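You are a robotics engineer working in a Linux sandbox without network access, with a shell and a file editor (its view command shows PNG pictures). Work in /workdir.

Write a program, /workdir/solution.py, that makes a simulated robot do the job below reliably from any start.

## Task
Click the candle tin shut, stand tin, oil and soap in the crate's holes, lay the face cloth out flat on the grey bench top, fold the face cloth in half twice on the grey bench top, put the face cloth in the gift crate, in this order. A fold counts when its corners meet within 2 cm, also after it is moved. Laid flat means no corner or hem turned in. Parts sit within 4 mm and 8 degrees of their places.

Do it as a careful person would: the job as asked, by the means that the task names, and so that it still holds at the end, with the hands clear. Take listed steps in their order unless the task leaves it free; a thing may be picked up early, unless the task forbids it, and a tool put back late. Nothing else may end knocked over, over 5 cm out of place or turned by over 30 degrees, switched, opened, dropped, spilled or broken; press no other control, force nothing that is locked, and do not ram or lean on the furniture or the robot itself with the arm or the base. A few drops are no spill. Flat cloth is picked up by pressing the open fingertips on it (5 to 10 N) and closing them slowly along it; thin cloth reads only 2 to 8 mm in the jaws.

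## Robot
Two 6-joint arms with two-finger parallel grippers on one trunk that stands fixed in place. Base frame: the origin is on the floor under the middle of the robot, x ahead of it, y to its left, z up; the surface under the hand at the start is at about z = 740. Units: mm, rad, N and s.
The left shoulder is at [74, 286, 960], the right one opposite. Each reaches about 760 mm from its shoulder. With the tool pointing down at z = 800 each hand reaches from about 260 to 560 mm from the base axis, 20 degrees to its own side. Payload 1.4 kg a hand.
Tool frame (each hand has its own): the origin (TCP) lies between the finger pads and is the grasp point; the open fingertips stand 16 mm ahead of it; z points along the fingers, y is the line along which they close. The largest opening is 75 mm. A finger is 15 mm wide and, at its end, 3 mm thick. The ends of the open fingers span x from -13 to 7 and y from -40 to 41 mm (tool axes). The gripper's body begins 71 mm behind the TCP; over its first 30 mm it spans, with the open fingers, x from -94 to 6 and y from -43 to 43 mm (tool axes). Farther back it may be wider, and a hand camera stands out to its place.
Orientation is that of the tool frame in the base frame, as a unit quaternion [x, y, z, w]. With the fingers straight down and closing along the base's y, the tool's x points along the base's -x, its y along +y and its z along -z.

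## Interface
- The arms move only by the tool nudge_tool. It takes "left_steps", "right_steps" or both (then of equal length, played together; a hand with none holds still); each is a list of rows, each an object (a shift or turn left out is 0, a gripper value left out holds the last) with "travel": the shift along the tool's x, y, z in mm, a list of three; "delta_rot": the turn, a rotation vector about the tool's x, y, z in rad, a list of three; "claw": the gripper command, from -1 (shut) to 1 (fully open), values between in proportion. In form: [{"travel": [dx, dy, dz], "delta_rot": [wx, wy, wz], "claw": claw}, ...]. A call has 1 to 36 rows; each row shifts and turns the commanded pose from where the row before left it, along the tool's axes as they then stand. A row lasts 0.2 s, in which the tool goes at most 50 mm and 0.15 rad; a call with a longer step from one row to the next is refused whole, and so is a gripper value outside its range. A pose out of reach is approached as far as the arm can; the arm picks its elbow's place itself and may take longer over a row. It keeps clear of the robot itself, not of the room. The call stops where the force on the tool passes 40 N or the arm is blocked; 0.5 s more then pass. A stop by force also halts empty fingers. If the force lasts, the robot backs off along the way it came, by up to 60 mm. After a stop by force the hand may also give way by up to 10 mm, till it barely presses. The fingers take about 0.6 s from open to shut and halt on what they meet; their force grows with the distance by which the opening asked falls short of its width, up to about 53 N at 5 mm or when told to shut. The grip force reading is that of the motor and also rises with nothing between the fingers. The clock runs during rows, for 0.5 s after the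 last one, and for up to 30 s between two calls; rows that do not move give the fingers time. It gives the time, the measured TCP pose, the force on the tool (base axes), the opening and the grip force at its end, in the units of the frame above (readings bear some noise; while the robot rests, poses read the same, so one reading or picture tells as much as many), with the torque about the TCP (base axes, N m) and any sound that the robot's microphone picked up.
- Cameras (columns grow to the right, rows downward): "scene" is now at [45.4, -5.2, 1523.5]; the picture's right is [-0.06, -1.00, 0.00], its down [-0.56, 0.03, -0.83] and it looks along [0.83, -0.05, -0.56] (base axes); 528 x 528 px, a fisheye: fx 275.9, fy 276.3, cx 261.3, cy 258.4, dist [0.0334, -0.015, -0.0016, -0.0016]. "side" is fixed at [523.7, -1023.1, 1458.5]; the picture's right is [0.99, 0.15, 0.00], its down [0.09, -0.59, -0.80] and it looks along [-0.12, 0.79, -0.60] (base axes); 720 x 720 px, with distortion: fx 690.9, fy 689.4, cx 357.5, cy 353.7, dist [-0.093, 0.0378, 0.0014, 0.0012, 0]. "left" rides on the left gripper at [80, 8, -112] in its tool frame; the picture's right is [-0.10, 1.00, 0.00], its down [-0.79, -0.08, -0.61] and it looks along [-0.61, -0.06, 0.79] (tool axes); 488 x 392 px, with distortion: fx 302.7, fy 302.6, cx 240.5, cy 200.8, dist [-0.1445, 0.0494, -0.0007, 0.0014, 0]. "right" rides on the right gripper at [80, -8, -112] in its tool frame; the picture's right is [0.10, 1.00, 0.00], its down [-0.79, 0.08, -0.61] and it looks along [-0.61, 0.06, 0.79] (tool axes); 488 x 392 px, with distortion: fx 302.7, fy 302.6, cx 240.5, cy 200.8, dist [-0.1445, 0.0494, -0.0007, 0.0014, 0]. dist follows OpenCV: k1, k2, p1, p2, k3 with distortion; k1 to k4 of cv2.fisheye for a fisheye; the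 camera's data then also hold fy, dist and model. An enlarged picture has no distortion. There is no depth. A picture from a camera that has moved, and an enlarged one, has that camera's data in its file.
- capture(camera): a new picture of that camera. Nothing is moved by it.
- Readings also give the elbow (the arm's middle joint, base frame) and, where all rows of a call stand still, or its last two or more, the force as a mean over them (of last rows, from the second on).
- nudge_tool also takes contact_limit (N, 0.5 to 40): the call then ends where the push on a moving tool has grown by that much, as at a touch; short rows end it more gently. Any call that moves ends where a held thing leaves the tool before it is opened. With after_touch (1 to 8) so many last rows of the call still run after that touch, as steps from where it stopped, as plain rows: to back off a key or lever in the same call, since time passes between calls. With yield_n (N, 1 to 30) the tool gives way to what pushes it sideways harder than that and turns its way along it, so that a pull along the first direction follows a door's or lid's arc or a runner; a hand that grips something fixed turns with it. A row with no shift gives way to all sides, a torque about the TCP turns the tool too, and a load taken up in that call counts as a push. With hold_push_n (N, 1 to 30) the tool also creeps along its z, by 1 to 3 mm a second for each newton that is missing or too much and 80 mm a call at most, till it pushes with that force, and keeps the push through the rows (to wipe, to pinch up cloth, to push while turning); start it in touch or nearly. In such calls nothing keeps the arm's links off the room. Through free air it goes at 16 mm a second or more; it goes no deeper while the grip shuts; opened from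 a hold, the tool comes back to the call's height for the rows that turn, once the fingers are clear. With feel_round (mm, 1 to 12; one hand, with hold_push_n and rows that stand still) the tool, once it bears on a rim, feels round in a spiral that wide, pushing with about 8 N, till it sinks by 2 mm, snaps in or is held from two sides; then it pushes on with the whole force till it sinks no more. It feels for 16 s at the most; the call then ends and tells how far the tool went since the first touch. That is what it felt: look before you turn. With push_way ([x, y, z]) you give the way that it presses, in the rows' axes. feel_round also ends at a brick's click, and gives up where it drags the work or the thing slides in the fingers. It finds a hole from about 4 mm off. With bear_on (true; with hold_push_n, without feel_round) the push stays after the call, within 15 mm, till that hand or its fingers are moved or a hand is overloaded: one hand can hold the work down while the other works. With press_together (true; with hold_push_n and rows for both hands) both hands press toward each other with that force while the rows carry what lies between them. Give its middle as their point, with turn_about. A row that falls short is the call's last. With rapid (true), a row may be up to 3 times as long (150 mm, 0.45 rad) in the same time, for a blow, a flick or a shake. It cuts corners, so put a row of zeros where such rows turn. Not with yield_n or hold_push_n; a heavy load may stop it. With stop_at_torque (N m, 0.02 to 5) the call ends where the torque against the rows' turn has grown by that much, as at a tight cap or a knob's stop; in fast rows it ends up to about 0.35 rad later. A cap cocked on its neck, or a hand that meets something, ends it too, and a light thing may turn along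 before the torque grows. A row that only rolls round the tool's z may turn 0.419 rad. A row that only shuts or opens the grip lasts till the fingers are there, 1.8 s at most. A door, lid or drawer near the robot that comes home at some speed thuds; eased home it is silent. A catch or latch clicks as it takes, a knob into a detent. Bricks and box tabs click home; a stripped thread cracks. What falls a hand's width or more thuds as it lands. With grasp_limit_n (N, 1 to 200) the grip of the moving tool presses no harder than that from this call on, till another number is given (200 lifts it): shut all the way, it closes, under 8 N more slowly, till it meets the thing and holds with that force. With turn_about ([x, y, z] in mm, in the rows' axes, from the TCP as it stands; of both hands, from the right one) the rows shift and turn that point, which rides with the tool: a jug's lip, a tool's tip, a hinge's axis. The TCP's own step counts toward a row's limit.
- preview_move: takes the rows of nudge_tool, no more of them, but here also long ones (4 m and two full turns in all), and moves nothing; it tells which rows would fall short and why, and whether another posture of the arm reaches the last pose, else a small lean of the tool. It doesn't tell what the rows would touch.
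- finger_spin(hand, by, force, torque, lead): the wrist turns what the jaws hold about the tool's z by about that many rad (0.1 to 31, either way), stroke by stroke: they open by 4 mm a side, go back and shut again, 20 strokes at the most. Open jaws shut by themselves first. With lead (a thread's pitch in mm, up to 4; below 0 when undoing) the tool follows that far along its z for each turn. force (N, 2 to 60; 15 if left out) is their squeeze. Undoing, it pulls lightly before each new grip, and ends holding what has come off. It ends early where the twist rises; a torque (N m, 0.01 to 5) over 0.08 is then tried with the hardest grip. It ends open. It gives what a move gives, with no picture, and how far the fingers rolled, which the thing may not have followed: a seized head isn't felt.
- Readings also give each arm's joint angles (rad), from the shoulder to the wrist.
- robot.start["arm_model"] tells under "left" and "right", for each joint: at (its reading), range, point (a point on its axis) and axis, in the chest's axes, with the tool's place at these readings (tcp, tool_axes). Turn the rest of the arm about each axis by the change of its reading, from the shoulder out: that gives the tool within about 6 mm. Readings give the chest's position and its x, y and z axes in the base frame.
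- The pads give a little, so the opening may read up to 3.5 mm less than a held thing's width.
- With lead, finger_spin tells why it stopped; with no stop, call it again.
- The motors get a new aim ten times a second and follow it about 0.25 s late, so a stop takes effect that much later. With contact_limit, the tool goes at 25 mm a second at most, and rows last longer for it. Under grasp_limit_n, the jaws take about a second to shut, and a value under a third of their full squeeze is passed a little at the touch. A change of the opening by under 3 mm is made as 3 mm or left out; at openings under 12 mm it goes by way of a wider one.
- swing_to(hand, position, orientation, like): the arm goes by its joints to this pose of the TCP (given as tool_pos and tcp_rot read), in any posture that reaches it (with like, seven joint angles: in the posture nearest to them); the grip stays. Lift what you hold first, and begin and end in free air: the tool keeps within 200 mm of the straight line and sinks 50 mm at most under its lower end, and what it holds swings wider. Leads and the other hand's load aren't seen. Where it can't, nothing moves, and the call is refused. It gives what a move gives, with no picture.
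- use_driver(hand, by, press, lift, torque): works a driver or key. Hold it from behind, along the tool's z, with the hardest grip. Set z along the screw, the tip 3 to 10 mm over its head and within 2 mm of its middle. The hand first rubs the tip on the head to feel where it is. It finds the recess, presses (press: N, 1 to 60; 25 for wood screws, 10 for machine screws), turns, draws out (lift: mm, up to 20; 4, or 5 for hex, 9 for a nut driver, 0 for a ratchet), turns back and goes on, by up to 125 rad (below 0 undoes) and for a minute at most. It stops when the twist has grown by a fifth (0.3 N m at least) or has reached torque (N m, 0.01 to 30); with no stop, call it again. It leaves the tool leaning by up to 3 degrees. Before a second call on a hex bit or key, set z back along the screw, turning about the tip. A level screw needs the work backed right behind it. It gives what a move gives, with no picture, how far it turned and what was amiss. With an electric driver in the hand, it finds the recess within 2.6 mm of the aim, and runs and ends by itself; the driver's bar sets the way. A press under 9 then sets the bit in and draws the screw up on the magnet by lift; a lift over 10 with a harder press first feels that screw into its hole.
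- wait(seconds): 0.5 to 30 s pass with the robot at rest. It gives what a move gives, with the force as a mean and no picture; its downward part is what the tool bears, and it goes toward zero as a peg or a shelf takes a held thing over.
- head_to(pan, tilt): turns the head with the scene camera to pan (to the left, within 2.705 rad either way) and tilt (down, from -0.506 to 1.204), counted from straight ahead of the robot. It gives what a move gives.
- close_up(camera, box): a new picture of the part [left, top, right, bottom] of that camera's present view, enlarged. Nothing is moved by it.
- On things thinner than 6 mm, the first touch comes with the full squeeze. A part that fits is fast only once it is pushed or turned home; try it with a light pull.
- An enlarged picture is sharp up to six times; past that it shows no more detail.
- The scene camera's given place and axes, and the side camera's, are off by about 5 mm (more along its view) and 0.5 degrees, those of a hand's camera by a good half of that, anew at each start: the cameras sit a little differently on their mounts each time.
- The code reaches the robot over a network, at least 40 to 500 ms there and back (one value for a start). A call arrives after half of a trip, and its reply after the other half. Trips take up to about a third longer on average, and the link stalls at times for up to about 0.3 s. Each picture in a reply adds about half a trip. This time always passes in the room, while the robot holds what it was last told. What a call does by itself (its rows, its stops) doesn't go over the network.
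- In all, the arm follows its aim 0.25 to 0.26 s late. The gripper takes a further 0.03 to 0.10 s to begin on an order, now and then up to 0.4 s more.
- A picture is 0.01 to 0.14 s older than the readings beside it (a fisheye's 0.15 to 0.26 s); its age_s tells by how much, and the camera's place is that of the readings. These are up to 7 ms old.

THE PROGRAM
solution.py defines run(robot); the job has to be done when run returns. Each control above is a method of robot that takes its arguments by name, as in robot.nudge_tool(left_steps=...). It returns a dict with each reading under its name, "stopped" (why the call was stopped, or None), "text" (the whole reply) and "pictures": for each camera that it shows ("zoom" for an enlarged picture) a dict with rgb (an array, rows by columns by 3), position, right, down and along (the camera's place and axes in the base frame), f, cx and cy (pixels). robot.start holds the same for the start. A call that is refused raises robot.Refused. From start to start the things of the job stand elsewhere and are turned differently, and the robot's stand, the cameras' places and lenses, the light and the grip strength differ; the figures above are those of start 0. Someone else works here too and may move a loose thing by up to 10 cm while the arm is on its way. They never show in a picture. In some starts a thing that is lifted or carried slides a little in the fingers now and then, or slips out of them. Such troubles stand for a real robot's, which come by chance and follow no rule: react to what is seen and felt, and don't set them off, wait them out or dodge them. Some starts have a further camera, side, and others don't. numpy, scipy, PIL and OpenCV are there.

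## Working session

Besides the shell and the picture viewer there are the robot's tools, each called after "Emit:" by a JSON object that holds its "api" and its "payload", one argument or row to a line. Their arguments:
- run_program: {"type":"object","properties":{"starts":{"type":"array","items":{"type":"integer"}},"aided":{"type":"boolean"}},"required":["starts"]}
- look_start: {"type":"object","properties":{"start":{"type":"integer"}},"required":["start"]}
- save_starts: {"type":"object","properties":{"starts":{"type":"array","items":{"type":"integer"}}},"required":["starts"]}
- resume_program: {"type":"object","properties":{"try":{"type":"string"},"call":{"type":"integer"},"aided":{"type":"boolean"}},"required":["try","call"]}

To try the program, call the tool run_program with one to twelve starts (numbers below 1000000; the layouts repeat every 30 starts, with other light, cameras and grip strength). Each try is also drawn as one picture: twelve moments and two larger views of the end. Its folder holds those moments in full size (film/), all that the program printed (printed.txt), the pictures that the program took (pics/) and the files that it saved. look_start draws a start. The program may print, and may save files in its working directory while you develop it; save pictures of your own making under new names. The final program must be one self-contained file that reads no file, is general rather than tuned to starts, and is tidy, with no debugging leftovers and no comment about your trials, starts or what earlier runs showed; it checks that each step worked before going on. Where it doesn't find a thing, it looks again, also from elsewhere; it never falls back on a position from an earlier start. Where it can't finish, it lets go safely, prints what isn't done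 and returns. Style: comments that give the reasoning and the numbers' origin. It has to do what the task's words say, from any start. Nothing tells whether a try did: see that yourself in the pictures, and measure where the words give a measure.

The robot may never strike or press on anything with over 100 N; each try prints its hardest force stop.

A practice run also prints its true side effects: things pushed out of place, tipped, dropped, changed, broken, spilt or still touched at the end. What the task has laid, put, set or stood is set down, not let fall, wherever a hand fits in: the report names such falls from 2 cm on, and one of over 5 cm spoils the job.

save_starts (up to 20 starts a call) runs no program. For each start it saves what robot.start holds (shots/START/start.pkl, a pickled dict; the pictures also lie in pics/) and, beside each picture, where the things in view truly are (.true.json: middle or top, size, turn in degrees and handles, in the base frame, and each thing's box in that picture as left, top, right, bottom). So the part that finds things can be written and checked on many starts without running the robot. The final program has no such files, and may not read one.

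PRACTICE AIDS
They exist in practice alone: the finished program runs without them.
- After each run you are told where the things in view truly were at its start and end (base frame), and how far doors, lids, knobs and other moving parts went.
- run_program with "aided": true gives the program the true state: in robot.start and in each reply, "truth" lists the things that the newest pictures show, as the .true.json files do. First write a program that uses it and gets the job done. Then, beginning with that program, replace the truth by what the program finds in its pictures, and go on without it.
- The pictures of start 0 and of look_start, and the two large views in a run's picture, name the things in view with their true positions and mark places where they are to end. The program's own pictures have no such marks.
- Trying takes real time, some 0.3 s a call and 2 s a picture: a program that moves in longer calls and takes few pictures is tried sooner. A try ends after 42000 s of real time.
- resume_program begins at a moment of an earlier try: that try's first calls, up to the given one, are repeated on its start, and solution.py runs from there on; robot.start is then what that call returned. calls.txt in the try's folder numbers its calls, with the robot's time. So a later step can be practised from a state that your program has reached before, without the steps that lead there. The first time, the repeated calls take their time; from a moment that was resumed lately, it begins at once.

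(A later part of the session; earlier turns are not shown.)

```bash
cd /workdir && cat src/55_cloth_sight.py src/60_cloth_moves.py
```

```text
# -------------------------------------------------------- seeing the cloth
CLOTH = 296.0                       # the length of its side, measured lying flat
LAYER = 6.0                         # how much each layer adds to a stack's height

# A corner of the outline: its place, the directions of the two edges that leave it (the cloth lies
# anticlockwise of the first), their angle, how much it looks like a real one, and where it is on the rim.
Corner = namedtuple("Corner", "xy first second angle merit index")


def fitted_line(points):
    centre = points.mean(0)
    return centre, np.linalg.svd(points - centre, full_matrices=False)[2][0]


def crossing(a, b):
    return a[0] + a[1] * cross2(b[0] - a[0], b[1]) / (cross2(a[1], b[1]) + 1e-9)


def cloth_mask(view):
    """The cloth's pixels; they end where its colour has fallen to half."""
    pink = view.mask("pink") & view.over_bench(120)
    found, labels = blobs(cv2.morphologyEx(pink.astype(np.uint8), cv2.MORPH_OPEN, np.ones((3, 3))))
    if not found or found[0][0] < 60:
        raise Trouble("the cloth is not to be seen")
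    pink, strength = labels == found[0][2], view.tones[1]
    nearby = cv2.dilate(np.minimum(strength, np.median(strength[pink])) * pink, np.ones((5, 5)))
    found, labels = blobs(pink & (strength > 0.5 * nearby))
    return labels == found[0][2]


def border(mask):
    """The smoothed outline of a mask's largest part."""
    contours = cv2.findContours(mask.astype(np.uint8), cv2.RETR_EXTERNAL, cv2.CHAIN_APPROX_NONE)[0]
    return gaussian_filter1d(max(contours, key=len)[:, 0].astype(float), 1.5, axis=0, mode="wrap")


class Outline:
    """The cloth in plan, for a stack of so many layers. `rim` runs anticlockwise round it, a point
    every 2 mm. Its foot lies where the picture's outline, cast on its bottom and on its top, overlaps."""

    def __init__(self, view, layers=1, floor=TABLE):
        self.view, self.mask = view, cloth_mask(view)
        contour = border(self.mask)
        self.whole = view.within(contour, 2).all()
        casts = [view.on_level(contour, floor + z)[:, :2] for z in (1, layers * LAYER - 1)]
        low = casts[0].min(0) - 5
        shape = np.ceil(np.minimum(casts[0].max(0) + 5 - low, 1000) * 2).astype(int)[::-1]
        foot, top = [cv2.fillPoly(np.zeros(shape, np.uint8), [np.int32((cast - low) * 16)], 1, shift=3) for cast in casts]
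        rim = border(foot & top) / 2 + low
        twice = cross2(rim, np.roll(rim, -1, 0))
        self.area = abs(twice.sum()) / 2
        self.centre = twice @ (rim + np.roll(rim, -1, 0)) / (3 * twice.sum())
        self.rim = along_loop(rim if twice.sum() > 0 else rim[::-1], 2.0)[0]

    def solids(self):
        """Boxes round five slices of it: a low skirt each, and a core as high as a loose heap."""
        _, size, yaw = cv2.minAreaRect(self.rim.astype(np.float32))
        frame = standing(self.centre, np.radians(yaw + 90 * (size[1] > size[0])))
        x, y, _ = apply(inv(frame), at_height(self.rim, TABLE)).T
        cuts, boxes = np.linspace(x.min(), x.max(), 6), []
        for low, high in zip(cuts, cuts[1:]):
            across = y[(x >= low - 1) & (x <= high + 1)]
            boxes.append(solid(frame, (low, high), (across.min(), across.max()), (0, 16)))
            if np.ptp(across) > 36:
                boxes.append(solid(frame, np.clip((low, high), cuts[0] + 15, cuts[-1] - 15),
                                   (across.min() + 15, across.max() - 15), (0, 45)))
        return boxes

    def along(self, first, last):
        return self.rim[np.arange(first, last + 1) % len(self.rim)]

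    @cached_property
    def relief(self):
        """How fast the shade changes within the cloth (a share per mm); zero where it lies flat."""
        scale = self.view.scale(at_height(self.centre, TABLE))
        inner = (depth_in(self.mask) > 3 * scale).astype(np.float32)
        shade = np.log(self.view.tones[2] + 0.05)
        shade = cv2.GaussianBlur(shade * inner, (0, 0), 2 * scale) / (cv2.GaussianBlur(inner, (0, 0), 2 * scale) + 1e-6)
        return np.hypot(*np.gradient(shade)) * scale * (depth_in(self.mask) > 5 * scale)

    def roughness(self, xy, radius):
        around = xy + np.concatenate([ring(r, 0, n=24)[:, :2] for r in np.arange(3, radius, 3)])
        return np.percentile(self.view.sample(self.relief, self.view.pixels(at_height(around, TABLE + LAYER))), 95)

    @cached_property
    def corners(self):
        """A real corner is pointed, has straight edges, and mostly lies flat; a fold's end is round."""
        ahead, behind = np.roll(self.rim, -11, 0) - self.rim, np.roll(self.rim, 11, 0) - self.rim
        bend = wrap(bearing(ahead) - bearing(-behind))
        peaks = (bend > 0.6) & (bend >= np.max([np.roll(bend, k) for k in range(-10, 11)], 0))
        found = []
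        for i in np.nonzero(peaks)[0]:
            sides = [self.along(i + 4, i + 20), self.along(i - 20, i - 4)[::-1]]
            lines = [fitted_line(side) for side in sides]
            first, second = [way * np.sign(way @ (side[-1] - side[0])) for (_, way), side in zip(lines, sides)]
            angle, apex = (bearing(second) - bearing(first)) % (2 * np.pi), crossing(*lines)
            near = self.along(i - 6, i + 6)
            point = near[np.argmin(near @ unit(first + second))]
            blunt = norm(apex - point) * np.sin(angle / 2)
            wavy = max(cross2(side - centre, way).std() for side, (centre, way) in zip(sides, lines))
            rough = self.roughness(point + 30 * unit(first + second), 28)
            merit = norm(point - self.centre) / 60 - blunt / 3 - wavy / 2 - min(rough / 0.03, 1) - 4 * max(angle - 1.7, 0)
            found.append(Corner(point + 1.5 * unit(apex - point), first, second, angle, merit, i))
            DEBUG.setdefault("feat", {})[i] = (blunt, wavy, rough)  #D
        return found

    @cached_property
    def quad(self):
        """Where on the rim its four outermost corners are, anticlockwise."""
        yaw = np.radians(cv2.minAreaRect(self.rim.astype(np.float32))[2])
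        return np.argmax(heading(yaw + np.pi / 4 + np.arange(4) * np.pi / 2) @ self.rim.T, 1)

    def edge(self, first, last):
        """The rim between two of its points."""
        return self.along(first, first + (last - first) % len(self.rim))

    @cached_property
    def edges(self):
        return [self.edge(a, b) for a, b in zip(self.quad, np.roll(self.quad, -1))]

    @cached_property
    def sides(self):
        return np.array([norm(edge[-1] - edge[0]) for edge in self.edges])

    def lies_flat(self, slack=14):
        """A corner or hem turned in, or a pleat, would shorten a side or cost area."""
        points = self.rim[self.quad]
        square = [any(norm(c.xy - p) < 8 and abs(c.angle - np.pi / 2) < 0.3 for c in self.corners) for p in points]
        return (self.whole and all(square) and self.area > 0.96 * CLOTH ** 2 and self.sides.min() > CLOTH - slack
                and abs(norm(points[0] - points[2]) - norm(points[1] - points[3])) < 2 * slack)


def look_at_cloth(rig, layers=1, floor=TABLE):
    """The cloth's outline, with both arms out of the way."""
    rig.park()
    rig.note(rig.robot.wait(seconds=0.5))
    rough = Outline(rig.overview())
    low, high = rough.rim.min(0), rough.rim.max(0)
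    outline = Outline(rig.close_view(at_height((low + high) / 2, TABLE), norm(rough.rim - (low + high) / 2).max() + 45),
                      layers, floor)
    rig.cloth = outline.solids()
    show_cloth(rig, outline)  #D
    return outline


def lying_corner(view, guess, ahead, aside, top=LAYER):
    """Where a corner that lies on the bench is, within 25 mm of a guess. `ahead` and `aside` point out
    of the cloth across its two edges, and `top` is its thickness. A hidden edge stays as guessed."""
    mask, corner, steps = cloth_mask(view), np.array(guess, float), np.arange(-25, 25, 0.5)
    for out, along in ((ahead, aside), (aside, ahead)) * 2:
        # An edge that faces the camera shows its foot against the bench, one that faces away its top.
        z = TABLE + (1.0 if (view.eye[:2] - corner) @ out > 0 else top)
        across = corner - np.arange(6, 34, 3)[:, None, None] * along + steps[:, None] * out
        pixels = view.pixels(at_height(across, z))
        cloth = view.sample(mask, pixels) > 0.5
        bench = (view.sample(view.screened, pixels) == 0) & view.within(pixels) & ~cloth
        ends = [np.nonzero(row)[0][-1] for row in cloth if row.any()]
        ends = [k for k, row in zip(ends, bench[cloth.any(1)]) if row[k + 1:k + 7].sum() == 6]
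        if len(ends) >= 3:
            corner += out * np.percentile(steps[ends], 70)      # of staggered layers, the outermost
    return corner


def top_corner(view, envelope, ahead, aside, top):
    """The corner of a stack's top layer, which lies `top` above the bench and up to 40 mm within
    the corner of the whole stack. It is evenly lit, and shades what lies beside it."""
    shade, corner, steps = np.log(view.rgb[..., 0] + 8), np.array(envelope, float), np.arange(-40, 14, 0.25)
    for (out, along), first in zip(((ahead, aside), (aside, ahead)) * 2, (30, 12, 7, 7)):
        corner += out * ((envelope - corner) @ out)
        across = corner - np.arange(first, first + 14)[:, None, None] * along + steps[:, None] * out
        profile = gaussian_filter1d(np.median(view.sample(shade, view.pixels(at_height(across, TABLE + top))), 0), 1.5)
        drops = np.nonzero(profile[:-8] - profile[8:] > 0.05)[0]
        if len(drops):
            corner += out * steps[drops[0] + 7]
    return corner


def overhead(rig, arm, point, beside):
    """The pose that puts a hand's camera as nearly straight above a point as the arm reaches, with
    the point showing above the fingertips, and how far off the vertical that is; or None."""
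    rng, n = np.random.default_rng(5), 12000
    way, off = bearing(point - arm_base(arm.side)), 260 * rng.uniform(0, 1, n) ** 2
    R = tool(way + rng.uniform(-2.1, 2.1, n), rng.uniform(-0.6, 0.5, n), rng.uniform(-0.8, 0.8, n))
    T = pose(point + at_height(-off[:, None] * heading(way), 230) - R @ arm.mount[:3, 3], R)
    across, down, along = apply(inv(T @ arm.mount), [point])[:, 0].T
    good = (abs(across / along) < 0.4) & (abs(down / along + 0.36) < 0.07) & (arm.slack(T) > 0.1)
    T, off = T[good], off[good]
    for k in np.argsort(off / 15 + abs(arm.joints(T) - arm.joints(arm.T)).max(-1))[:80]:
        if rig.room(arm, T[k], None, beside) > 20:
            return T[k], off[k]
    return None, np.inf


def look_down(rig, points):
    """The hand cameras' views of a point for each given arm. From straight above, no layer hides
    one that sticks out beneath it, and their heights don't matter."""
    goals = {arm: arm.rest for arm in rig.arms}
    for arm, point in points.items():
        goals[arm], off = overhead(rig, arm, point, goals[rig.other(arm)])
        log("look down", arm.name, off)  #D
        if goals[arm] is None:
            raise Trouble("no hand can look at the cloth's corner")
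    rig.travel(goals)
    return [rig.hand_close_view(arm, point, 115) for arm, point in points.items()]


# ------------------------------------------------------ carrying the cloth
# Most work on the cloth is one kind of move: pinch it, lift it, and draw it down onto a site.
# The pinches ride in a frame whose x points from them to the cloth's body.

# Its place in that frame, at the start and once the cloth hangs, the hand's possible orientations
# in it (each with a cost), and the opening to begin with: 30 mm gathers one layer, 60 mm all.
Pinch = namedtuple("Pinch", "at spread grips opening")
Hold = namedtuple("Hold", "pinch R")
HOVER = 75.0
GRIPPED = 1.2                       # empty jaws read under 1 mm, cloth 2 mm or more
QUARTER = np.pi / 2


def closing_along(line, cost=0.0):
    return [(tool(line + QUARTER), cost), (tool(line - QUARTER), cost)]


def fingertips(T):
    return T[..., :3, 3] + FINGERTIP * T[..., :3, 2]


def reaching(arm, tips, R, free=1.0, swing=0.0, step=0.04):
    """Poses with the fingertips at `tips`, swung outward from the orientation R as the reach needs
    (else by `swing`), and their cost, which is infinite out of reach. Unless `free`, the jaws stay level."""
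    hinge, jaws = at_height(heading(bearing(tips - arm_base(arm.side)) - np.pi / 2), 0), R[..., 1]
    level = jaws * (jaws * hinge).sum(-1, keepdims=True)
    swings = np.arange(-0.32, 1.3, step)
    R = rotmat(unit(level + np.asarray(free)[..., None] * (hinge - level))[..., None, :] * swings[:, None]) @ R[..., None, :, :]
    T = pose(tips[..., None, :] - FINGERTIP * R[..., 2] + 6 * abs(R[..., 2:, 0]) * UP, R)      # the tip is 12 mm wide
    lowest = apply(T, [(100, 0, -105), (-94, 45, -56), (-94, -45, -56)])[..., 2].min(-1)     # camera and body
    cost = np.where((arm.slack(T) > 0.1) & (lowest > TABLE + 18), abs(swings - np.asarray(swing)[..., None]), np.inf)
    return np.take_along_axis(T, cost.argmin(-1)[..., None, None, None], -3)[..., 0, :, :], cost.min(-1)


def stations(frame, rows):
    """Poses from rows of x, height, yaw and the angle by which the fingers point towards +x."""
    x, height, yaw, over = np.array([tuple(row) + (0, 0)[:4 - len(row)] for row in rows], float).T
    return frame[..., None, :, :] @ pose(np.c_[x, 0 * x, height], turn(2, yaw) @ turn(1, -over))


def course(start, lift, site, lay):
    """Frames in small steps up from the start and down onto the site, and how many lead up to over the site."""
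    keys = np.concatenate([stations(start, lift), stations(site, lay)])
    pieces = [between(A, B, int(rows_needed(A, B, 22)) + 1) for A, B in zip(keys, keys[1:])]
    return np.concatenate(pieces), sum(map(len, pieces[:len(lift)]))


def holding(arm, frames, at, R, free=1.0, swing=0.0, step=0.04):
    """The poses and costs of a hand that rides in the frames."""
    tips = (frames @ np.concatenate([at_height(at, 0), np.ones(np.shape(at)[:-1] + (1,))], -1)[..., None])[..., :3, 0]
    swing = swing * np.minimum((tips[..., 2] - TABLE) / 250, 1)
    return reaching(arm, tips, frames[..., :3, :3] @ R, free, swing, step)


def downward(arms):
    """Straight down in the tools' axes, as a way to push. Two hands share one."""
    return unit(-sum(arm.T[2, :3] for arm in arms)).tolist()


def closing(arms):
    """Gripper commands that shut the fingers slowly, by 5 mm a row."""
    return [claw_for(w) for w in np.r_[np.arange(max(arm.opening for arm in arms) - 5, 8, -5), 0]]


def free_sites(rig, footprint, run, around, clearance=22, but=()):
    """Frames, many with the middle of `footprint` near the point `around`, in which that lies on the
    bench, clear of its edges, of the things and of the robot's shoulder plate, which would hide it.
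    `run` are points that the hanging cloth passes."""
    rng, n = np.random.default_rng(2), 24000
    middles = around + rng.normal(0, 1, (n, 2)) * rng.uniform(40, 240, (n, 1))
    sites = standing(middles, rng.uniform(-np.pi, np.pi, n)) @ pose(at_height(-np.mean(footprint, 0), 0))
    sites = sites[np.min([norm(sites[:, :2, 3] - arm_base(side)[:2]) for side in (1, -1)], 0) < 720]
    for points, edge in ((footprint, 14), (run, -25)):
        sites = sites[(BENCH - abs(apply(inv(rig.bench) @ sites, at_height(points, 0))[..., :2])).min((1, 2)) > edge]
    for points, plate in ((footprint, 45), (run, 25)):
        spots = apply(sites, at_height(np.vstack([points, along_loop(np.array(points, float), 30)[0]]), 10))
        sites = sites[((distance(spots + 120 * UP, OWN_BODY) > plate)
                       & (distance(spots, [rig.wall()]) > 22) & (distance(spots, rig.things(but)) > clearance)).all(-1)]
    return sites[:2500]


class Carry:
    """A planned move of the cloth: which hand holds where, and the poses that it goes through."""

    def __init__(self, rig, holds, start, lift, site, lay, swing=0.0):
        self.rig, self.holds, self.start, self.site = rig, holds, start, site
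        self.frames, self.top = course(start, [(0, 8)] + lift, site, lay)
        progress = np.clip(np.arange(len(self.frames)) / self.top, 0, 1)[:, None]
        free = np.maximum.accumulate(np.clip((self.frames[:, 2, 3] - TABLE - 15) / 60, 0, 1))
        self.tracks, self.down, self.feasible = {}, {}, True
        for arm, (pinch, R) in holds.items():
            at = pinch.at + progress ** 3 * np.subtract(pinch.spread, pinch.at)
            self.tracks[arm], cost = holding(arm, self.frames, at, R, free, swing)
            # Hands that lean towards each other come in from their own sides.
            at = pinch.at - np.outer([40, 15, 0], R[:2, 2])
            self.down[arm], reach = holding(arm, stations(start, [(0, HOVER), (0, 35), (0, 0)]), at, R,
                                            np.array([1, 0.3, 0]))
            self.feasible &= np.isfinite(cost.sum() + reach.sum())

    def clear(self):
        """Whether the arms keep clear of everything but the bench and the crate's floor."""
        rig = self.rig
        solids = [s for s in rig.things() if s[-1] > TABLE + CRATE.FLOOR + 1] + [rig.wall()]
        ways = {arm: np.concatenate([self.down[arm], self.tracks[arm][::2], self.tracks[arm][-1:]]) for arm in self.holds}
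        for arm, way in ways.items():
            other = rig.other(arm)
            beside = ways.get(other, np.broadcast_to(other.rest, way.shape))
            if rig.room(arm, way, self.holds[arm].pinch.opening, beside, solids).min() < 7:
                return False
        return True

    def pinch(self):
        """Presses the open fingertips on the cloth and closes them along it, as the task says.
        A miss is tried again, a little wider and firmer."""
        rig, arms = self.rig, list(self.holds)
        for attempt in range(3):
            opening = min(self.holds[arms[0]].pinch.opening + 5 * attempt, WIDE_OPEN)
            push = dict(hold_push_n=(8 if opening < 50 else 9) + attempt)
            rig.move({arm: [self.down[arm][1], shifted(self.down[arm][2], UP * (5 + opening / 7))] for arm in arms},
                     16, opening)
            trace(rig, "down")  #D
            settle = 5 if opening < 50 else 8
            for _ in range(4):      # cloth that slips under a fingertip may end the call early
                if not rig.still(arms, [None] * settle + closing(arms), push_way=downward(arms), **push)["stopped"]:
                    break
                settle = 0
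            for arm in arms:  #D
                log("pinch", attempt, opening, arm.name, fmt(arm.T), "off", fingertips(arm.T) - fingertips(self.down[arm][2]), "w", arm.opening, arm.force)  #D
            arms = [arm for arm in arms if arm.opening < GRIPPED]
            if not arms:
                return
            rig.move({arm: shifted(arm.T, UP * 15) for arm in arms}, 10)
        raise Trouble("the cloth could not be pinched")

    def follow(self, first, last):
        """Goes along a part of the tracks; after a stop, on from the nearest pose. Cloth that one
        hand loses early is put back, so that it keeps its shape."""
        for _ in range(4):
            stopped = self.rig.move({arm: track[first:last] for arm, track in self.tracks.items()}, 30)
            first += np.argmin(sum(norm(track[first:last, :3, 3] - arm.T[:3, 3]) for arm, track in self.tracks.items()))
            lost = [arm.opening < GRIPPED for arm in self.holds]
            if any(lost) and first < self.top:
                self.rig.move({arm: track[first::-1] for arm, track in self.tracks.items()}, 30)
            if all(lost) or any(lost) and first < self.top:
                raise Trouble("the cloth slipped out")
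            if not stopped:
                return
        raise Trouble("the cloth could not be carried on")

    def let_go(self, drift=(0, 0, 0), opening=36.0):
        """Opens the fingers while they drift on, apart and up, which draws out what the pinches had gathered."""
        rig, tracks = self.rig, {}
        for arm in self.holds:
            outward = unit(arm.T[:3, 3] - rig.other(arm).T[:3, 3]) * (1, 1, 0) * (len(self.holds) - 1)
            by = np.array(drift) @ [self.site[:3, 0], outward, UP] + UP * abs(arm.T[2, 1]) * opening / 2
            keys = [arm.T]
            for tips in fingertips(arm.T) + np.array([by, by + 20 * UP, by + HOVER * UP + 20 * outward]):
                T, cost = reaching(arm, tips, keys[-1][:3, :3])
                keys.append(shifted(T, tips - fingertips(T)) if cost < 0.35 else keys[-1])
            tracks[arm] = np.concatenate([between(A, B, n) for A, B, n in zip(keys, keys[1:], (6, 3, 4))])
        rig.play(tracks, [claw_for(w) for w in np.linspace(max(arm.opening for arm in tracks) + 5, opening, 5)])

    def press_open(self, drift):
        """Opens the fingers wide while they press lightly and drift on, which flattens a thick ridge."""
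        rig, (arm,) = self.rig, self.holds
        claws = [claw_for(w) for w in np.arange(arm.opening + 5, WIDE_OPEN + 4, 4)]
        step = (drift / len(claws) * self.site[:3, 0] @ arm.T[:3, :3]).tolist()
        rows = [{}] * 4 + [{"claw": claw, "travel": step} for claw in claws] + [{}] * 2
        rig.note(rig.robot.nudge_tool(**{arm.name + "_steps": rows}, hold_push_n=3.0, push_way=downward([arm])))
        trace(rig, "opened")  #D
        rig.move({arm: [shifted(arm.T, 30 * UP), backed(arm.T, 20, 60)]}, 25, WIDE_OPEN)

    def run(self, aim=None):
        """Does all but let go. `aim` is asked over the site by how much each hand's way down has to be shifted."""
        self.rig.travel({arm: self.down[arm][0] if arm in self.holds else arm.rest for arm in self.rig.arms},
                        max(hold.pinch.opening for hold in self.holds.values()))
        try:
            self.pinch()
            trace(self.rig, "pinched")  #D
            self.follow(0, 5)       # a poor pinch fails on the first centimetres
            if aim:
                self.follow(5, self.top)
                trace(self.rig, "hung")  #D
                ramp = np.clip((np.arange(len(self.frames)) + 1 - self.top) / 3, 0, 1)[:, None]
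                self.tracks = {arm: shifted(self.tracks[arm], ramp * at_height(by, 0)) for arm, by in aim().items()}
            self.follow(self.top if aim else 5, None)
            trace(self.rig, "laid")  #D
        except Trouble:
            self.let_go()
            raise
        return self


def plan_carry(rig, start, pinches, lift, sites, costs, lay, swing=0.0):
    """The cheapest clear Carry, or None. `lift` is its way up from the frame `start`, `lay` its way
    down onto one of the sites, each of which has a cost of its own."""
    near, far = stations(start, [(0, 0), lift[-1]]), stations(sites, [lay[0], lay[-1]])
    plans = []
    for arms in permutations(rig.arms, len(pinches)):
        choices = []
        for arm, pinch in zip(arms, pinches):
            options = []
            for R, penalty in pinch.grips:
                first = holding(arm, near, pinch.at, R, np.array([0, 1]), swing)[1]
                if np.isfinite(first.sum()):
                    last = holding(arm, far, pinch.spread, R, 1.0, swing, 0.16)[1]
                    options.append((Hold(pinch, R), penalty + first[0] + last @ (0.3, 1)))
            choices.append(options)
        for chosen in product(*choices):
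            total = costs + sum(cost for _, cost in chosen)
            if len(arms) == 2:      # the left hand stays on the left, or nearly
                left = np.sign(arms[0].side * pinches[0].at[1])
                across = np.minimum(left * sites[:, 1, 1], left * start[1, 1])
                total = total + np.where(across < -0.35, np.inf, np.maximum(-across, 0))
            best = np.argsort(total)[:np.isfinite(total).sum()]
            plans += [(total[i], dict(zip(arms, [hold for hold, _ in chosen])), sites[i])
                      for i in best[[k * k for k in range(10) if k * k < len(best)]]]
    for total, holds, site in sorted(plans, key=lambda plan: plan[0])[:60]:
        carry = Carry(rig, holds, start, lift, site, lay, swing)
        if carry.feasible and carry.clear():
            carry.cost = total
            return carry


def cheapest(plans):
    return min(filter(None, plans), key=lambda carry: carry.cost, default=None)


def stroke(rig, spot, by, level, push=2.5):
    """Slides the top layer, which lies `level` above the bench, with the tips of the shut fingers."""
    tips = at_height([spot, spot, spot + by, spot + by], TABLE + level + np.array([55, 3, 3, 55]))
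    plans = []
    for arm, swerve in product(rig.arms, np.arange(-1.6, 1.7, 0.4)):
        way, cost = reaching(arm, tips, tool(bearing(tips[0] - arm_base(arm.side)) + swerve))
        if np.isfinite(cost.sum()) and rig.room(arm, way, 0.0, rig.other(arm).rest, rig.things() + [rig.wall()]).min() > 4:
            plans.append((cost[1] + 0.1 * abs(swerve) + norm(arm.T[:3, 3] - tips[0]) / 3000, arm, way))
    if not plans:
        raise Trouble("no hand can stroke the cloth there")
    _, arm, way = min(plans, key=lambda plan: plan[0])
    rig.travel({arm: way[0]}, 0.0)
    rig.move({arm: way[1]}, 16)
    end = shifted(arm.T, at_height(by, 0))
    track = np.concatenate([[arm.T] * 4, between(arm.T, end, int(norm(by) / 4) + 2), [end]])
    rig.play({arm: track}, hold_push_n=push, push_way=downward([arm]))
    log("stroke", arm.name, "by", by, "went", fingertips(arm.T) - tips[1], arm.force)  #D
    rig.move({arm: [shifted(arm.T, UP * 15), way[3]]}, 15)
```

```bash
cd /workdir && cat src/65_laying.py src/70_folding.py src/80_job.py
```

```text
# ---------------------------------------------------- laying the cloth flat
SQUARE = [(-15, -150), (285, -150), (285, 150), (-15, 150)]        # the flat cloth, from its held hem
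HEMS = at_height(along_loop(np.array(SQUARE, float), 30)[0], 10)
HANDY = np.array([400.0, 80.0])     # where both hands reach the flat cloth best
INSET = 13.0            # a pinch this far from a hem has its outer finger on the bench beside it
UNROLL = (12, 3, 4)     # the drift with which such a pinch is let go
APART = (0, 14, 0)


def folding_costs(rig, middles):
    """What it costs the two hands to fold a cloth along the x of frames at its middle."""
    return abs(yaw_of(middles) + 0.1) * 1.2 + sum(
        np.min([holding(arm, middles, (x, 132 * arm.side), R, free, 0.0, 0.08)[1] for R, _ in closing_along(0)], 0)
        for arm in rig.arms for x, free in ((-125, 0.0), (115, 1.0)))


def can_lay(rig, sites):
    """On which of the sites two hands can lay a hem down, clear of the wall, the robot and each other."""
    frames, left = stations(sites, [(325, 330), (0, 2)]), np.sign(sites[:, 1, 1])[:, None, None]
    options = []
    for arm in rig.arms:
        options.append([holding(arm, frames, left * (0, 132 * arm.side), R, 1.0, 0.6, 0.16) for R, _ in closing_along(0)])
        for T, cost in options[-1]:
            body = arm.body(T, 38.0)
            cost[np.minimum(gap(body, [rig.wall()]), gap(body[..., 4:, :], OWN_BODY)) < 9] = np.inf
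    return np.any([(np.isfinite(a + b) & (apart(rig.arms[0], A, rig.arms[1], B, 38.0) > 9)).all(-1)
                   for (A, a), (B, b) in product(*options)], 0)


def flat_sites(rig, but=()):
    """Places for the flat cloth, and their costs: those of folding it there, away from the robot."""
    sites = free_sites(rig, SQUARE, [(350, -150), (350, 150)], HANDY, but=but)
    middles = apply(sites, [(135, 0, 0)])[:, 0]
    yaws = wrap(yaw_of(sites) + 0.3, QUARTER) - 0.3
    costs = folding_costs(rig, standing(middles, yaws)) + norm(middles[:, :2] - HANDY) / 100
    costs += np.maximum(70 - distance(apply(sites, HEMS), rig.things(but)).min(-1), 0) / 30
    best = np.argsort(costs)[:np.isfinite(costs).sum()]
    best = best[np.unique(np.geomspace(1, len(best), 700).astype(int) - 1)] if len(best) else best
    best = best[can_lay(rig, sites[best])] if len(best) else best
    if not len(best):
        raise NoWay("there is no room on the bench for the cloth within both hands' reach")
    return sites[best], costs[best]


def corner_spot(corner, hem, reach):
    """Where to pinch a corner, next to its edge `hem`, with fingertips that stand within `reach`."""
    inward = np.array([-hem[1], hem[0]]) * (1 if hem is corner.first else -1)
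    if corner.angle < 1.1:          # a narrow tip is simply taken between the fingers
        return corner.xy + (reach + 8) * hem + 12 * inward
    return corner.xy + reach * (hem / np.tan(min(corner.angle, 2.0) / 2) + inward)


def hem_pairs(outline):
    """Pairs of corners with what may be a hem between them, each with its merit. One of them may
    be turned under: that still opens the cloth far enough to show a better hem."""
    pairs = []
    for a, b in permutations(outline.corners, 2):
        length, edge = norm(b.xy - a.xy), outline.edge(a.index, b.index)
        bow = abs(cross2(edge - a.xy, unit(b.xy - a.xy))).max()
        if CLOTH - 90 < length < CLOTH + 15 and bow < 38:
            merit = np.clip(sorted((a.merit, b.merit)), -1, 2.5) @ (0.6, 0.4)
            if outline.area > 0.8 * CLOTH ** 2:
                merit -= abs(a.angle - QUARTER) + abs(b.angle - QUARTER)
            pairs.append((merit - bow / 25 - max(CLOTH - 15 - length, 0) / 50, a, b))
    return pairs


def plan_hem_lay(rig, outline, a, b, sites, costs, across=0.2):
    """Both hands take a hem by its corners, let the cloth hang and draw it out over the bench."""
    opening = 38.0 if outline.area > 0.8 * CLOTH ** 2 else 33.0
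    spots = [corner_spot(a, a.first, opening / 2 + 5), corner_spot(b, b.second, opening / 2 + 5)]
    start = standing(np.mean(spots, 0), bearing(spots[1] - spots[0]) + QUARTER)
    half = norm(spots[1] - spots[0]) / 2
    # The ridge that a pinch raises takes some cloth; wrinkles in the hem give some back.
    wide = half - 8 + np.clip((CLOTH - norm(b.xy - a.xy)) / 2, 0, 6)
    grips = closing_along(0) + closing_along(QUARTER, across)       # it buckles badly on the bias
    pinches = [Pinch((0, side * half), (0, side * wide), grips, opening) for side in (1, -1)]
    # The hands travel farther than they sink, so that the cloth is drawn taut behind them.
    lay = [(325, 330), (320, 285), (265, 240), (185, 160), (110, 82), (55, 30), (22, 10), (0, 2)]
    return plan_carry(rig, start, pinches, [(5, 40), (60, 180), (90, 320)],
                      sites, costs + 0.5 * (sites[:, 0, 0] > 0), lay, 0.6)


def plan_turn_over(rig, a, b, sites, costs):
    """Takes a hem of the open cloth and lays it out upside down. The hem's flap then lies on top,
    where it unrolls by itself, and the next hem to be taken is the other one."""
    start = edge_frame(a.xy, b.xy) @ pose([INSET, 0, 0])
    half = norm(b.xy - a.xy) / 2 - 16
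    pinches = [Pinch((0, side * half), (0, side * (half + 2)), closing_along(0), 36.0) for side in (1, -1)]
    lay = [(-315, 320), (-310, 275), (-255, 230), (-178, 155), (-105, 82), (-52, 36), (-20, 20), (0, 14)]
    sites = sites @ pose([29, 0, 0], turn(2, np.pi))
    swerve = abs(wrap(yaw_of(sites) - yaw_of(start)))
    return plan_carry(rig, start, pinches, [(5, 40), (50, 180), (60, 315)], sites, costs + 0.5 * swerve, lay, 0.3)


def plan_corner_lay(rig, corner, home, askew, clearance=22):
    """One hand lets the cloth hang from a corner. Drawn out sideways from there it lies doubled
    along its diagonal, as a triangle with two hems free."""
    inward = unit(corner.first + corner.second)
    start = standing(corner.xy + 29 * inward, bearing(inward))
    grips = closing_along(QUARTER, askew) + closing_along(QUARTER / 2, 0.5) + closing_along(-QUARTER / 2, 0.5)
    plans = []
    for side in (1, -1):        # the side of the track on which the triangle's apex comes to lie
        sites = free_sites(rig, [(-20, 0), (255, 125 * side), (385, -135 * side)], [(440, -70), (440, 70)], home, clearance)
        costs = norm(apply(sites, [(200, 0, 0)])[:, 0, :2] - home) / 100 + 1 - side * sites[:, :2, 1] @ unit(home)
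        best, yaw = np.argsort(costs)[:200], -side * QUARTER
        lay = [(420, 410, yaw), (420, 350, yaw), (330, 220, yaw), (220, 110, 0.9 * yaw), (100, 35, 0.7 * yaw), (0, 8, 0.5 * yaw)]
        plans.append(plan_carry(rig, start, [Pinch((0, 0), (0, 0), grips, 36.0)],
                                [(5, 40), (60, 200), (100, 400)], sites[best], costs[best], lay))
    return cheapest(plans)


def smooth_corners(rig, outline):
    """Strokes the ends of the shortest hem apart, where pinches have left it wrinkled."""
    k = np.argmin(outline.sides)
    points = np.roll(outline.rim[outline.quad], -k, 0)
    for corner, other, beyond in (points[[0, 1, 3]], points[[1, 0, 2]]):
        out = unit(corner - other)
        stroke(rig, corner - 14 * out + 12 * unit(beyond - corner), out * ((CLOTH - outline.sides[k]) / 2 + 4), LAYER)


def lay_flat(rig):
    """Lays the cloth out again and again until it is seen to lie flat: by a hem if one shows, else
    by a corner."""
    sites, costs = flat_sites(rig)
    home, last, stuck, area = apply(sites[0], (135, 0, 0))[:2], np.zeros(2), 0, 0.0
    smoothed = missed = False
    for _ in range(16):
        outline = look_at_cloth(rig)
        if outline.lies_flat():
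            return outline
        budget()  #D
        smoothed = not smoothed and outline.lies_flat(40)
        stuck = stuck + 1 if abs(outline.area - area) < 0.08 * CLOTH ** 2 else 0
        area, carry = outline.area, None
        with rig.attempt():
            if smoothed:
                smooth_corners(rig, outline)
                continue
            opened, drift = area > 0.8 * CLOTH ** 2, APART
            pairs = [(merit + rig.chance.normal(0, 0.1 + 0.2 * min(stuck, 2)) - 2 * (norm((a.xy + b.xy) / 2 - last) < 90), a, b)
                     for merit, a, b in hem_pairs(outline)]
            for merit, a, b in sorted(pairs, key=lambda pair: -pair[0])[:4]:
                if carry is None and opened and merit > -1.3:
                    carry = plan_turn_over(rig, a, b, sites, costs)
                    drift = UNROLL if carry else drift
                    log("turn over", a.xy, b.xy, merit, bool(carry))  #D
                if carry is None and merit > -1.3 and (stuck < 2 or opened):
                    carry = plan_hem_lay(rig, outline, a, b, sites, costs)
                    log("hem", a.xy, b.xy, merit, bool(carry))  #D
            # Hung from any point, the cloth's lowest point is a real corner: so the far end comes next.
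            for corner in sorted(outline.corners, key=lambda c: rig.chance.normal(0, 0.2) - c.merit + 2 * (norm(c.xy - last) < 60))[:5]:
                if carry is None:
                    carry, stuck = plan_corner_lay(rig, corner, home, 1.0 * missed), 0
                    log("corner", corner.xy, corner.merit, bool(carry))  #D
            if carry is None:
                break
            log_carry(carry)  #D
            carry.run().let_go(drift)
            last = carry.site[:2, 3]
        missed = bool(rig.trouble) and not missed
    raise Trouble("the cloth would not lie flat")


# -------------------------------------------------------- folding the cloth
MEET = 20.0                         # how near the corners have to be, from the task

# The cloth folded twice: its corners from the bottom layer up, how far each may be off, the two
# directions that point out of it there (away from the second fold and from the first), and what it lies on.
Stack = namedtuple("Stack", "corners doubt axes floor")


def tilted_along(line):
    """Grips whose jaws close along a line, at several tilts; the carry keeps the one it begins with."""
    return [(tool(line + way, tilt), 0.4 * abs(tilt)) for way in (QUARTER, -QUARTER) for tilt in (0, 0.25, 0.5, 0.7)]


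def edge_frame(left, right):
    return standing((left + right) / 2, bearing(left - right) - QUARTER)


def near_first(rig, outline):
    """The four corners, anticlockwise from the left end of the hem that is the easiest to fold over."""
    orders = [np.roll(outline.rim[outline.quad], -k, 0) for k in range(4)]
    yaws = np.array([yaw_of(edge_frame(a, b)) for a, b, _, _ in orders])
    return orders[np.argmin(np.minimum(folding_costs(rig, standing(outline.centre, yaws)), 9) + 0.1 * abs(yaws))]


def plan_first_fold(rig, corners, drag, aside):
    """Draws the cloth so far towards the robot, then lifts its near hem over to the far one, in an
    arc so low that it drags no more. Held 60 mm high, the hem reaches 22 mm less far."""
    a, b, c, d = corners
    half = norm(a - b) / 2 - 16
    pinches = [Pinch((0, y * half), (0, y * (half - 2)), tilted_along(0), 36.0) for y in (1, -1)]
    lift = [(0, 30), (min(22 - drag, 0), 60)] if drag else [(22, 30)]
    lift += [(62 - drag, 75), (110 - drag, 90)]
    return plan_carry(rig, edge_frame(a, b) @ pose([INSET, 0, 0]), pinches, lift,
                      (edge_frame(d, c) @ pose([-60 - drag, aside, 0]))[None], np.zeros(1), [(-62, 74), (-22, 43), (0, 18)])


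def fold_once(rig, outline, aside=-8.5):
    """Both hands carry the near hem over to the far one. The pinch drags the cloth by a varying
    amount, so each hand looks at its far corner just before the layers touch; after that they
    cling together. Gives the four corners: right below, right above, left above, left below."""
    a, b, c, d = corners = near_first(rig, outline)
    axes = ahead, left = edge_frame(d, c)[:2, :2].T
    # The second fold needs the strip's middle within about 450 mm, and all of it on the bench.
    room = min((apply(inv(rig.bench), at_height([a + d, b + c], 0) / 2)[:, 0].min() + BENCH[0] - 30)
               / (ahead @ rig.bench[:2, 0]), (c + d)[0] / 2 - 75 - 450)
    drags = [drag for drag in np.arange(min(room, 130), 25, -25)] + [0]
    carry, drag = next(((carry, drag) for drag in drags for carry in [plan_first_fold(rig, corners, drag, aside)] if carry),
                       (None, 0))
    if carry is None:
        raise Trouble("the hands cannot fold the cloth where it lies")
    log("drag", drag)  #D
    below = {arm: corner - (11 + drag) * ahead for arm, corner in zip(rig.arms, (d, c))}

    def aim():
        misses = []
        for arm in rig.arms:
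            view = rig.hand_view(arm)
            below[arm] = lying_corner(view, below[arm], ahead, arm.side * left)
            save_view(rig, view, "f1_hand", corner=below[arm], u=ahead, w=arm.side * left)  #D
            # The unrolled corner comes to lie 38 mm ahead of the fingertips.
            misses.append(axes @ (below[arm] - fingertips(carry.tracks[arm][-1])[:2]) - (38, -aside))
        misses = np.array(misses)
        misses[:, 1] = misses[:, 1].mean()      # the hem does not stretch
        log("aim", misses.ravel())  #D
        return dict(zip(rig.arms, misses @ axes))

    watch(rig, carry, "f1", edge_frame(d, c) @ pose([-drag, 0, 0]), (a, b, c, d))  #D
    carry.run(aim).let_go(UNROLL)
    pairs = []
    for arm, view in zip(rig.arms, look_down(rig, {arm: at_height(xy, TABLE + 12) for arm, xy in below.items()})):
        out = np.array([ahead, arm.side * left])
        envelope = lying_corner(view, below[arm], *out, 14)
        above = top_corner(view, envelope, *out, 14)
        # Where the lower layer does not stick out, it lies where it was seen before.
        hidden = out @ (envelope - above) < 3
        pairs.append([above, envelope + (hidden * np.minimum(out @ (below[arm] - envelope), 0)) @ out])
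        save_view(rig, view, "f1_down", corner=below[arm], u=out[0], w=out[1], found=pairs[-1], envelope=envelope)  #D
    log("pairs", ints(np.diff(pairs, axis=1)[:, 0] @ axes.T))  #D
    if norm(np.diff(pairs, axis=1)).max() > MEET + 1:
        raise Trouble("the corners of the first fold do not meet")
    return np.array(pairs[1][::-1] + pairs[0])


def plan_second_fold(rig, corners, inside=68.0):
    """Plans to carry the strip's left end over to the right one, and gives the Stack to be expected."""
    taken = corners[2:].mean(0)
    yaw = bearing(corners[:2].mean(0) - taken)
    axes = turn(2, yaw)[:2, :2].T
    inset = 18 + ((corners[2:] - taken) @ axes[0]).min()
    # The strip is dragged a little, and its unrolled end comes to lie 30 mm farther from the fingertips than it was.
    still = corners[:2] + (-12, 3) @ axes
    start, site = standing(taken, yaw) @ pose([inset, -inside, 0]), standing(still.mean(0), yaw) @ pose([-30 - inset, -inside, 0])
    span = norm((site - start)[:2, 3])
    carry = plan_carry(rig, start, [Pinch((0, 0), (0, 0), tilted_along(0), 48.0)],
                       [(0.1 * span, 30), (0.28 * span, 0.29 * span), (0.5 * span, 0.4 * span)], site[None], np.zeros(1),
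                       [(-0.28 * span, 0.29 * span + 15), (-0.1 * span, 55), (0, 30)])
    if carry is None:
        raise NoWay("no hand can fold the cloth again where it lies")
    # The inner layer has the shorter way round the fold, and comes out 20 mm longer.
    inner = (axes @ (corners[2] - corners[3]) * (-1, 1) + (20, 0)) @ axes
    return carry, Stack(np.vstack([still, still.mean(0) + inner / 2, still.mean(0) - inner / 2]), (4, 4, 4, 2), axes, TABLE)


def fold_again(rig, corners):
    carry, stack = plan_second_fold(rig, corners)
    watch(rig, carry, "f2", standing(corners[0], yaw_of(carry.start)))  #D
    carry.run().let_go((12, 0, 4), 44.0)
    return stack


def sight_stack(rig, stack):
    """Where the folded cloth's top corner is, and the corner of all its layers together."""
    outline, out = look_at_cloth(rig, 4, stack.floor), stack.axes.sum(0)
    extent = np.ptp(outline.rim @ stack.axes.T, axis=0)
    log("extent", extent, outline.area / CLOTH ** 2)  #D
    trace(rig, "after")  #D
    if abs(extent - CLOTH / 2).max() > 45:
        raise Trouble("the cloth does not lie folded in four")
    guess, height = outline.rim[np.argmax(outline.rim @ out)], stack.floor - TABLE + 3.5 * LAYER
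    point = at_height(guess - 8 * out, stack.floor + 15)
    # The right hand has measured the lower corners, so it sees best how the upper ones lie to them.
    arm = min(rig.arms, key=lambda arm: overhead(rig, arm, point, rig.other(arm).rest)[1] + 15 * arm.side)
    view, = look_down(rig, {arm: point})
    rim = Outline(view, 4, stack.floor).rim
    envelope = lying_corner(view, rim[np.argmax(rim @ out - 0.5 * np.maximum(norm(rim - guess) - 30, 0))], *stack.axes, height)
    top = top_corner(view, envelope, *stack.axes, height)
    save_view(rig, view, "q_down", envelope=envelope, top=top, u=stack.axes[0], w=stack.axes[1], stack=tuple(stack), idx=DEBUG.get("idx"), arm=arm.name, extent=extent, guess=guess)  #D
    return top, envelope


def judge(stack, envelope):
    """Of the ways in which the corners may lie, those that fill the envelope: gives the Stack that
    they make on average, and the share of them in which all four corners meet."""
    doubt = np.array(stack.doubt)[:, None]
    ways = stack.corners @ stack.axes.T + doubt * np.random.default_rng(6).normal(size=(40000, 4, 2))
    misfit = norm(ways.max(1) - stack.axes @ envelope + 2) / 2.5
    weights = np.exp(-misfit ** 2 / 2) + 1e-9
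    meet = norm(ways[:, :, None] - ways[:, None]).max((1, 2)) < MEET
    corners = np.average(ways, 0, weights) @ stack.axes
    return stack._replace(corners=corners), weights @ meet / (weights.sum() + 2)


def check_fold(rig, stack, moved, wanted):
    """Looks at the folded cloth, whose `moved` layers go by where its top one is seen. Gives it as
    seen, if the chance that its corners meet is as high as wanted."""
    top, envelope = sight_stack(rig, stack)
    stack, chance = judge(stack._replace(corners=stack.corners + np.outer(moved, top - stack.corners[3])), envelope)
    log("CHANCE", chance, ints((stack.corners - top) @ stack.axes.T), "env", ints(stack.axes @ (envelope - top)))  #D
    if chance < wanted:
        raise Trouble("the folded cloth's corners do not meet")
    return stack


def bay_sites(rig):
    return rig.places[CRATE] @ pose(BAY, turn(2, np.arange(4) * QUARTER))


def plan_stow(rig, stack, sites, back=12.0):
    """One wide pinch takes all four layers, in a ridge along the second fold. They are laid down
    with their open end trailing, so that they are drawn straight and none is tucked under."""
    start = standing(stack.corners.mean(0) - (95, 66) @ stack.axes, bearing(stack.axes[0]), stack.floor + 12)
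    sites = sites @ pose([-26, 8, 0])
    lay = [(75, 180), (75, 100), (68, 75), (42, 50), (12, 32), (-12, 20)]
    lay = [(95, 180), (95, 100), (85, 75), (55, 50), (25, 32), (0, 20)] if back == 0 else lay  #D
    return plan_carry(rig, start, [Pinch((0, 0), (0, 0), tilted_along(0), WIDE_OPEN)], [(0, 40), (10, 175)],
                      sites, 0.05 * abs(wrap(yaw_of(sites) - yaw_of(start))), lay)


def stow(rig, stack, sites, back=12.0):
    """Puts the folded cloth on one of the sites, and gives the Stack to be expected there."""
    carry = plan_stow(rig, stack, sites, back)
    if carry is None:
        raise NoWay("no hand can carry the folded cloth to the crate")
    watch(rig, carry, "st", carry.start)  #D
    carry.run().press_open(back)
    moved = carry.site @ inv(carry.start)
    return Stack(apply(moved, at_height(stack.corners, 0))[:, :2], (5, 5, 5, 2), stack.axes @ moved[:2, :2].T, carry.site[2, 3])


# ------------------------------------------------------------------ the job

def loose_things(rig):
    return [OIL, SOAP] + ([TIN] if rig.lid_on else [OPEN_TIN, LID])


def cloth_is_near(rig):
    return distance(cloth_points(rig), rig.things()).min() < 200


def clear_cloth(rig):
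    """Carries the cloth away from the crate and the small things, lifting it straight up from them."""
    outline = look_at_cloth(rig)
    try:
        home = apply(flat_sites(rig)[0][0], (135, 0, 0))[:2]
    except Trouble:
        home = apply(rig.bench, (0, 250, 0))[:2]
    corners = sorted(outline.corners, key=lambda c: rig.chance.normal(0, 0.3) - c.merit)[:5]
    for clearance, corner in product((80, 45, 22), corners):
        carry = plan_corner_lay(rig, corner, home, 0.0, clearance)
        if carry:
            log_carry(carry)  #D
            return carry.run().let_go(APART)
    raise Trouble("the cloth cannot be moved out of the way")


def cover_tin(rig):
    """Puts the lid on the tin; or first brings the one that is the harder to reach nearer."""
    places = {LID: rig.places[LID], OPEN_TIN: shifted(rig.places[OPEN_TIN], UP * LID_SEAT)}
    plan = plan_transfer(rig, LID, [places[OPEN_TIN]], most_tilt=0.45)
    if plan and plan.cost < 0.75:
        return carry_to(rig, LID, plan, put_lid_on)
    aloft = {thing: shifted(T, UP * 80) for thing, T in places.items()}
    plans = {LID: plan_transfer(rig, LID, [aloft[LID]]),
             OPEN_TIN: plan_transfer(rig, LID, [places[OPEN_TIN]], start=aloft[OPEN_TIN])}
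    easy, hard = sorted(places, key=lambda thing: plans[thing].cost if plans[thing] else np.inf)
    move_thing(rig, hard, at_height([350, np.clip(places[easy][1, 3], -300, 300)], 0))


def stand_in_hole(rig, thing):
    """Puts a thing in its hole; or first nearer to the hand that reaches the hole; or slides the
    crate so that its holes come within reach. Tilted by more than 31 degrees, a hand's camera is
    too low to see a hole well."""
    seat = seat_of(rig, thing)
    side = min((1, -1), key=lambda side: norm(seat[:3, 3] - arm_base(side)))
    handy = arm_base(side) + 330 * unit(seat[:3, 3] - arm_base(side))
    start = standing(handy, bearing(handy - arm_base(side)), TABLE + 100)
    holes = [HOLES[other.name] for other in (TIN, OIL, SOAP) if not is_seated(rig, other)]
    for tilt in (0.55, 0.65, 1.0):
        plan, fresh = [plan_transfer(rig, thing, [seat], start=T, most_tilt=tilt) for T in (None, start)]
        if plan and (not fresh or plan.cost < fresh.cost + 0.6):
            return carry_to(rig, thing, plan, insert)
        if fresh:
            return move_thing(rig, thing, handy)
        goals = nearby_crates(rig)
        costs = beyond_reach(goals, holes, 560) / 25 + np.minimum(room_costs(rig, goals), 5) / 2
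        if beyond_reach(rig.places[CRATE], holes, 560) > 20 and plan_drag(rig, goals, costs):
            return slide_crate(rig, goals, costs)
    raise NoWay(f"no hand can stand the {thing.name} in its hole")


def fill_crate(rig):
    """Shuts the tin and stands the three things in their holes. Each round looks afresh and does
    the next thing that is needed, so whatever went wrong or was moved is simply done again. Where
    that leads nowhere, the cloth is taken to be in the way."""
    failures = 0
    for _ in range(30):
        blocked = isinstance(rig.trouble, NoWay) or failures % 3 == 2
        with rig.attempt():
            missing = look_round(rig, loose_things(rig))
            todo = [thing for thing in (TIN, OIL, SOAP) if not is_seated(rig, thing)]
            if not todo:
                return
            if missing or blocked and cloth_is_near(rig):
                clear_cloth(rig)
            elif not rig.lid_on:
                cover_tin(rig)
            elif not rig.tin_shut:
                press_lid(rig)
            else:
                stand_in_hole(rig, todo[0])
        failures = failures + 1 if rig.trouble else 0
        budget()  #D
    raise rig.trouble or Trouble("the things are not all in their holes")


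def room_costs(rig, crates):
    """For each pose of the crate, what it costs to fold the cloth beside it and to reach its bay."""
    sites, costs = flat_sites(rig, but=rig.places)
    spots = apply(sites[::4], np.vstack([HEMS[::2], at_height([(325, -150), (325, 0), (325, 150)], 10)]))
    gaps = [(abs(apply(inv(crates), points)[..., :2]) - (CRATE.X, CRATE.Y)).max(-1).min(-1) for points in spots]
    folding = np.where(np.less(gaps, 35), np.inf, costs[::4, None] + np.maximum(np.subtract(70, gaps), 0) / 30).min(0)
    return folding + beyond_reach(crates, [BAY], 570) / 25


def make_room(rig):
    """Slides the crate if it stands where the cloth has to be folded, or its bay is out of reach."""
    for _ in range(5):
        blocked = isinstance(rig.trouble, NoWay)
        with rig.attempt():
            look_round(rig, [])
            goals = np.concatenate([rig.places[CRATE][None], nearby_crates(rig)])
            costs = room_costs(rig, goals)
            log("room", costs[0], costs.min())  #D
            if costs[0] < costs.min() + 2.5:
                return
            if blocked:
                clear_cloth(rig)
            else:
                slide_crate(rig, goals, np.where(costs < min(costs[0] - 1.5, costs.min() + 2), costs, np.inf))


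def pack_cloth(rig):
    """Lays the cloth flat, folds it twice and puts it in the crate. If its corners are not seen to
    meet, all that is done again; each time a little less certainty is asked for."""
    for wanted in (0.8, 0.8, 0.7, 0.7, 0.6, 0.6, 0.5, 0.4):
        with rig.attempt():
            make_room(rig)
            stack = fold_again(rig, fold_once(rig, lay_flat(rig)))
            stack = check_fold(rig, stack, (0, 0, 1, 1), wanted)
            look_round(rig, [])
            check_fold(rig, stow(rig, stack, bay_sites(rig)), (1, 1, 1, 1), wanted)
            return
    raise rig.trouble


def run(robot):
    rig = Rig(robot)
    steps = [(survey, "finding the bench and the crate"),
             (fill_crate, "shutting the tin and standing tin, oil and soap in the crate"),
             (pack_cloth, "laying the cloth flat, folding it twice and putting it in the crate")]
    for k, (step, _) in enumerate(steps):
        with rig.attempt():
            step(rig)
        if rig.trouble:
            print(f"Stopped, as {rig.trouble}. Not done:", "; ".join(words for _, words in steps[k:]))
            break
    if rig.crate_home is not None:
        with rig.attempt():
            restore_crate(rig)
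        if rig.trouble:
            print("Not done: sliding the crate back to its place")
    with rig.attempt():
        rig.travel({arm: arm.rest for arm in rig.arms}, WIDE_OPEN)
```

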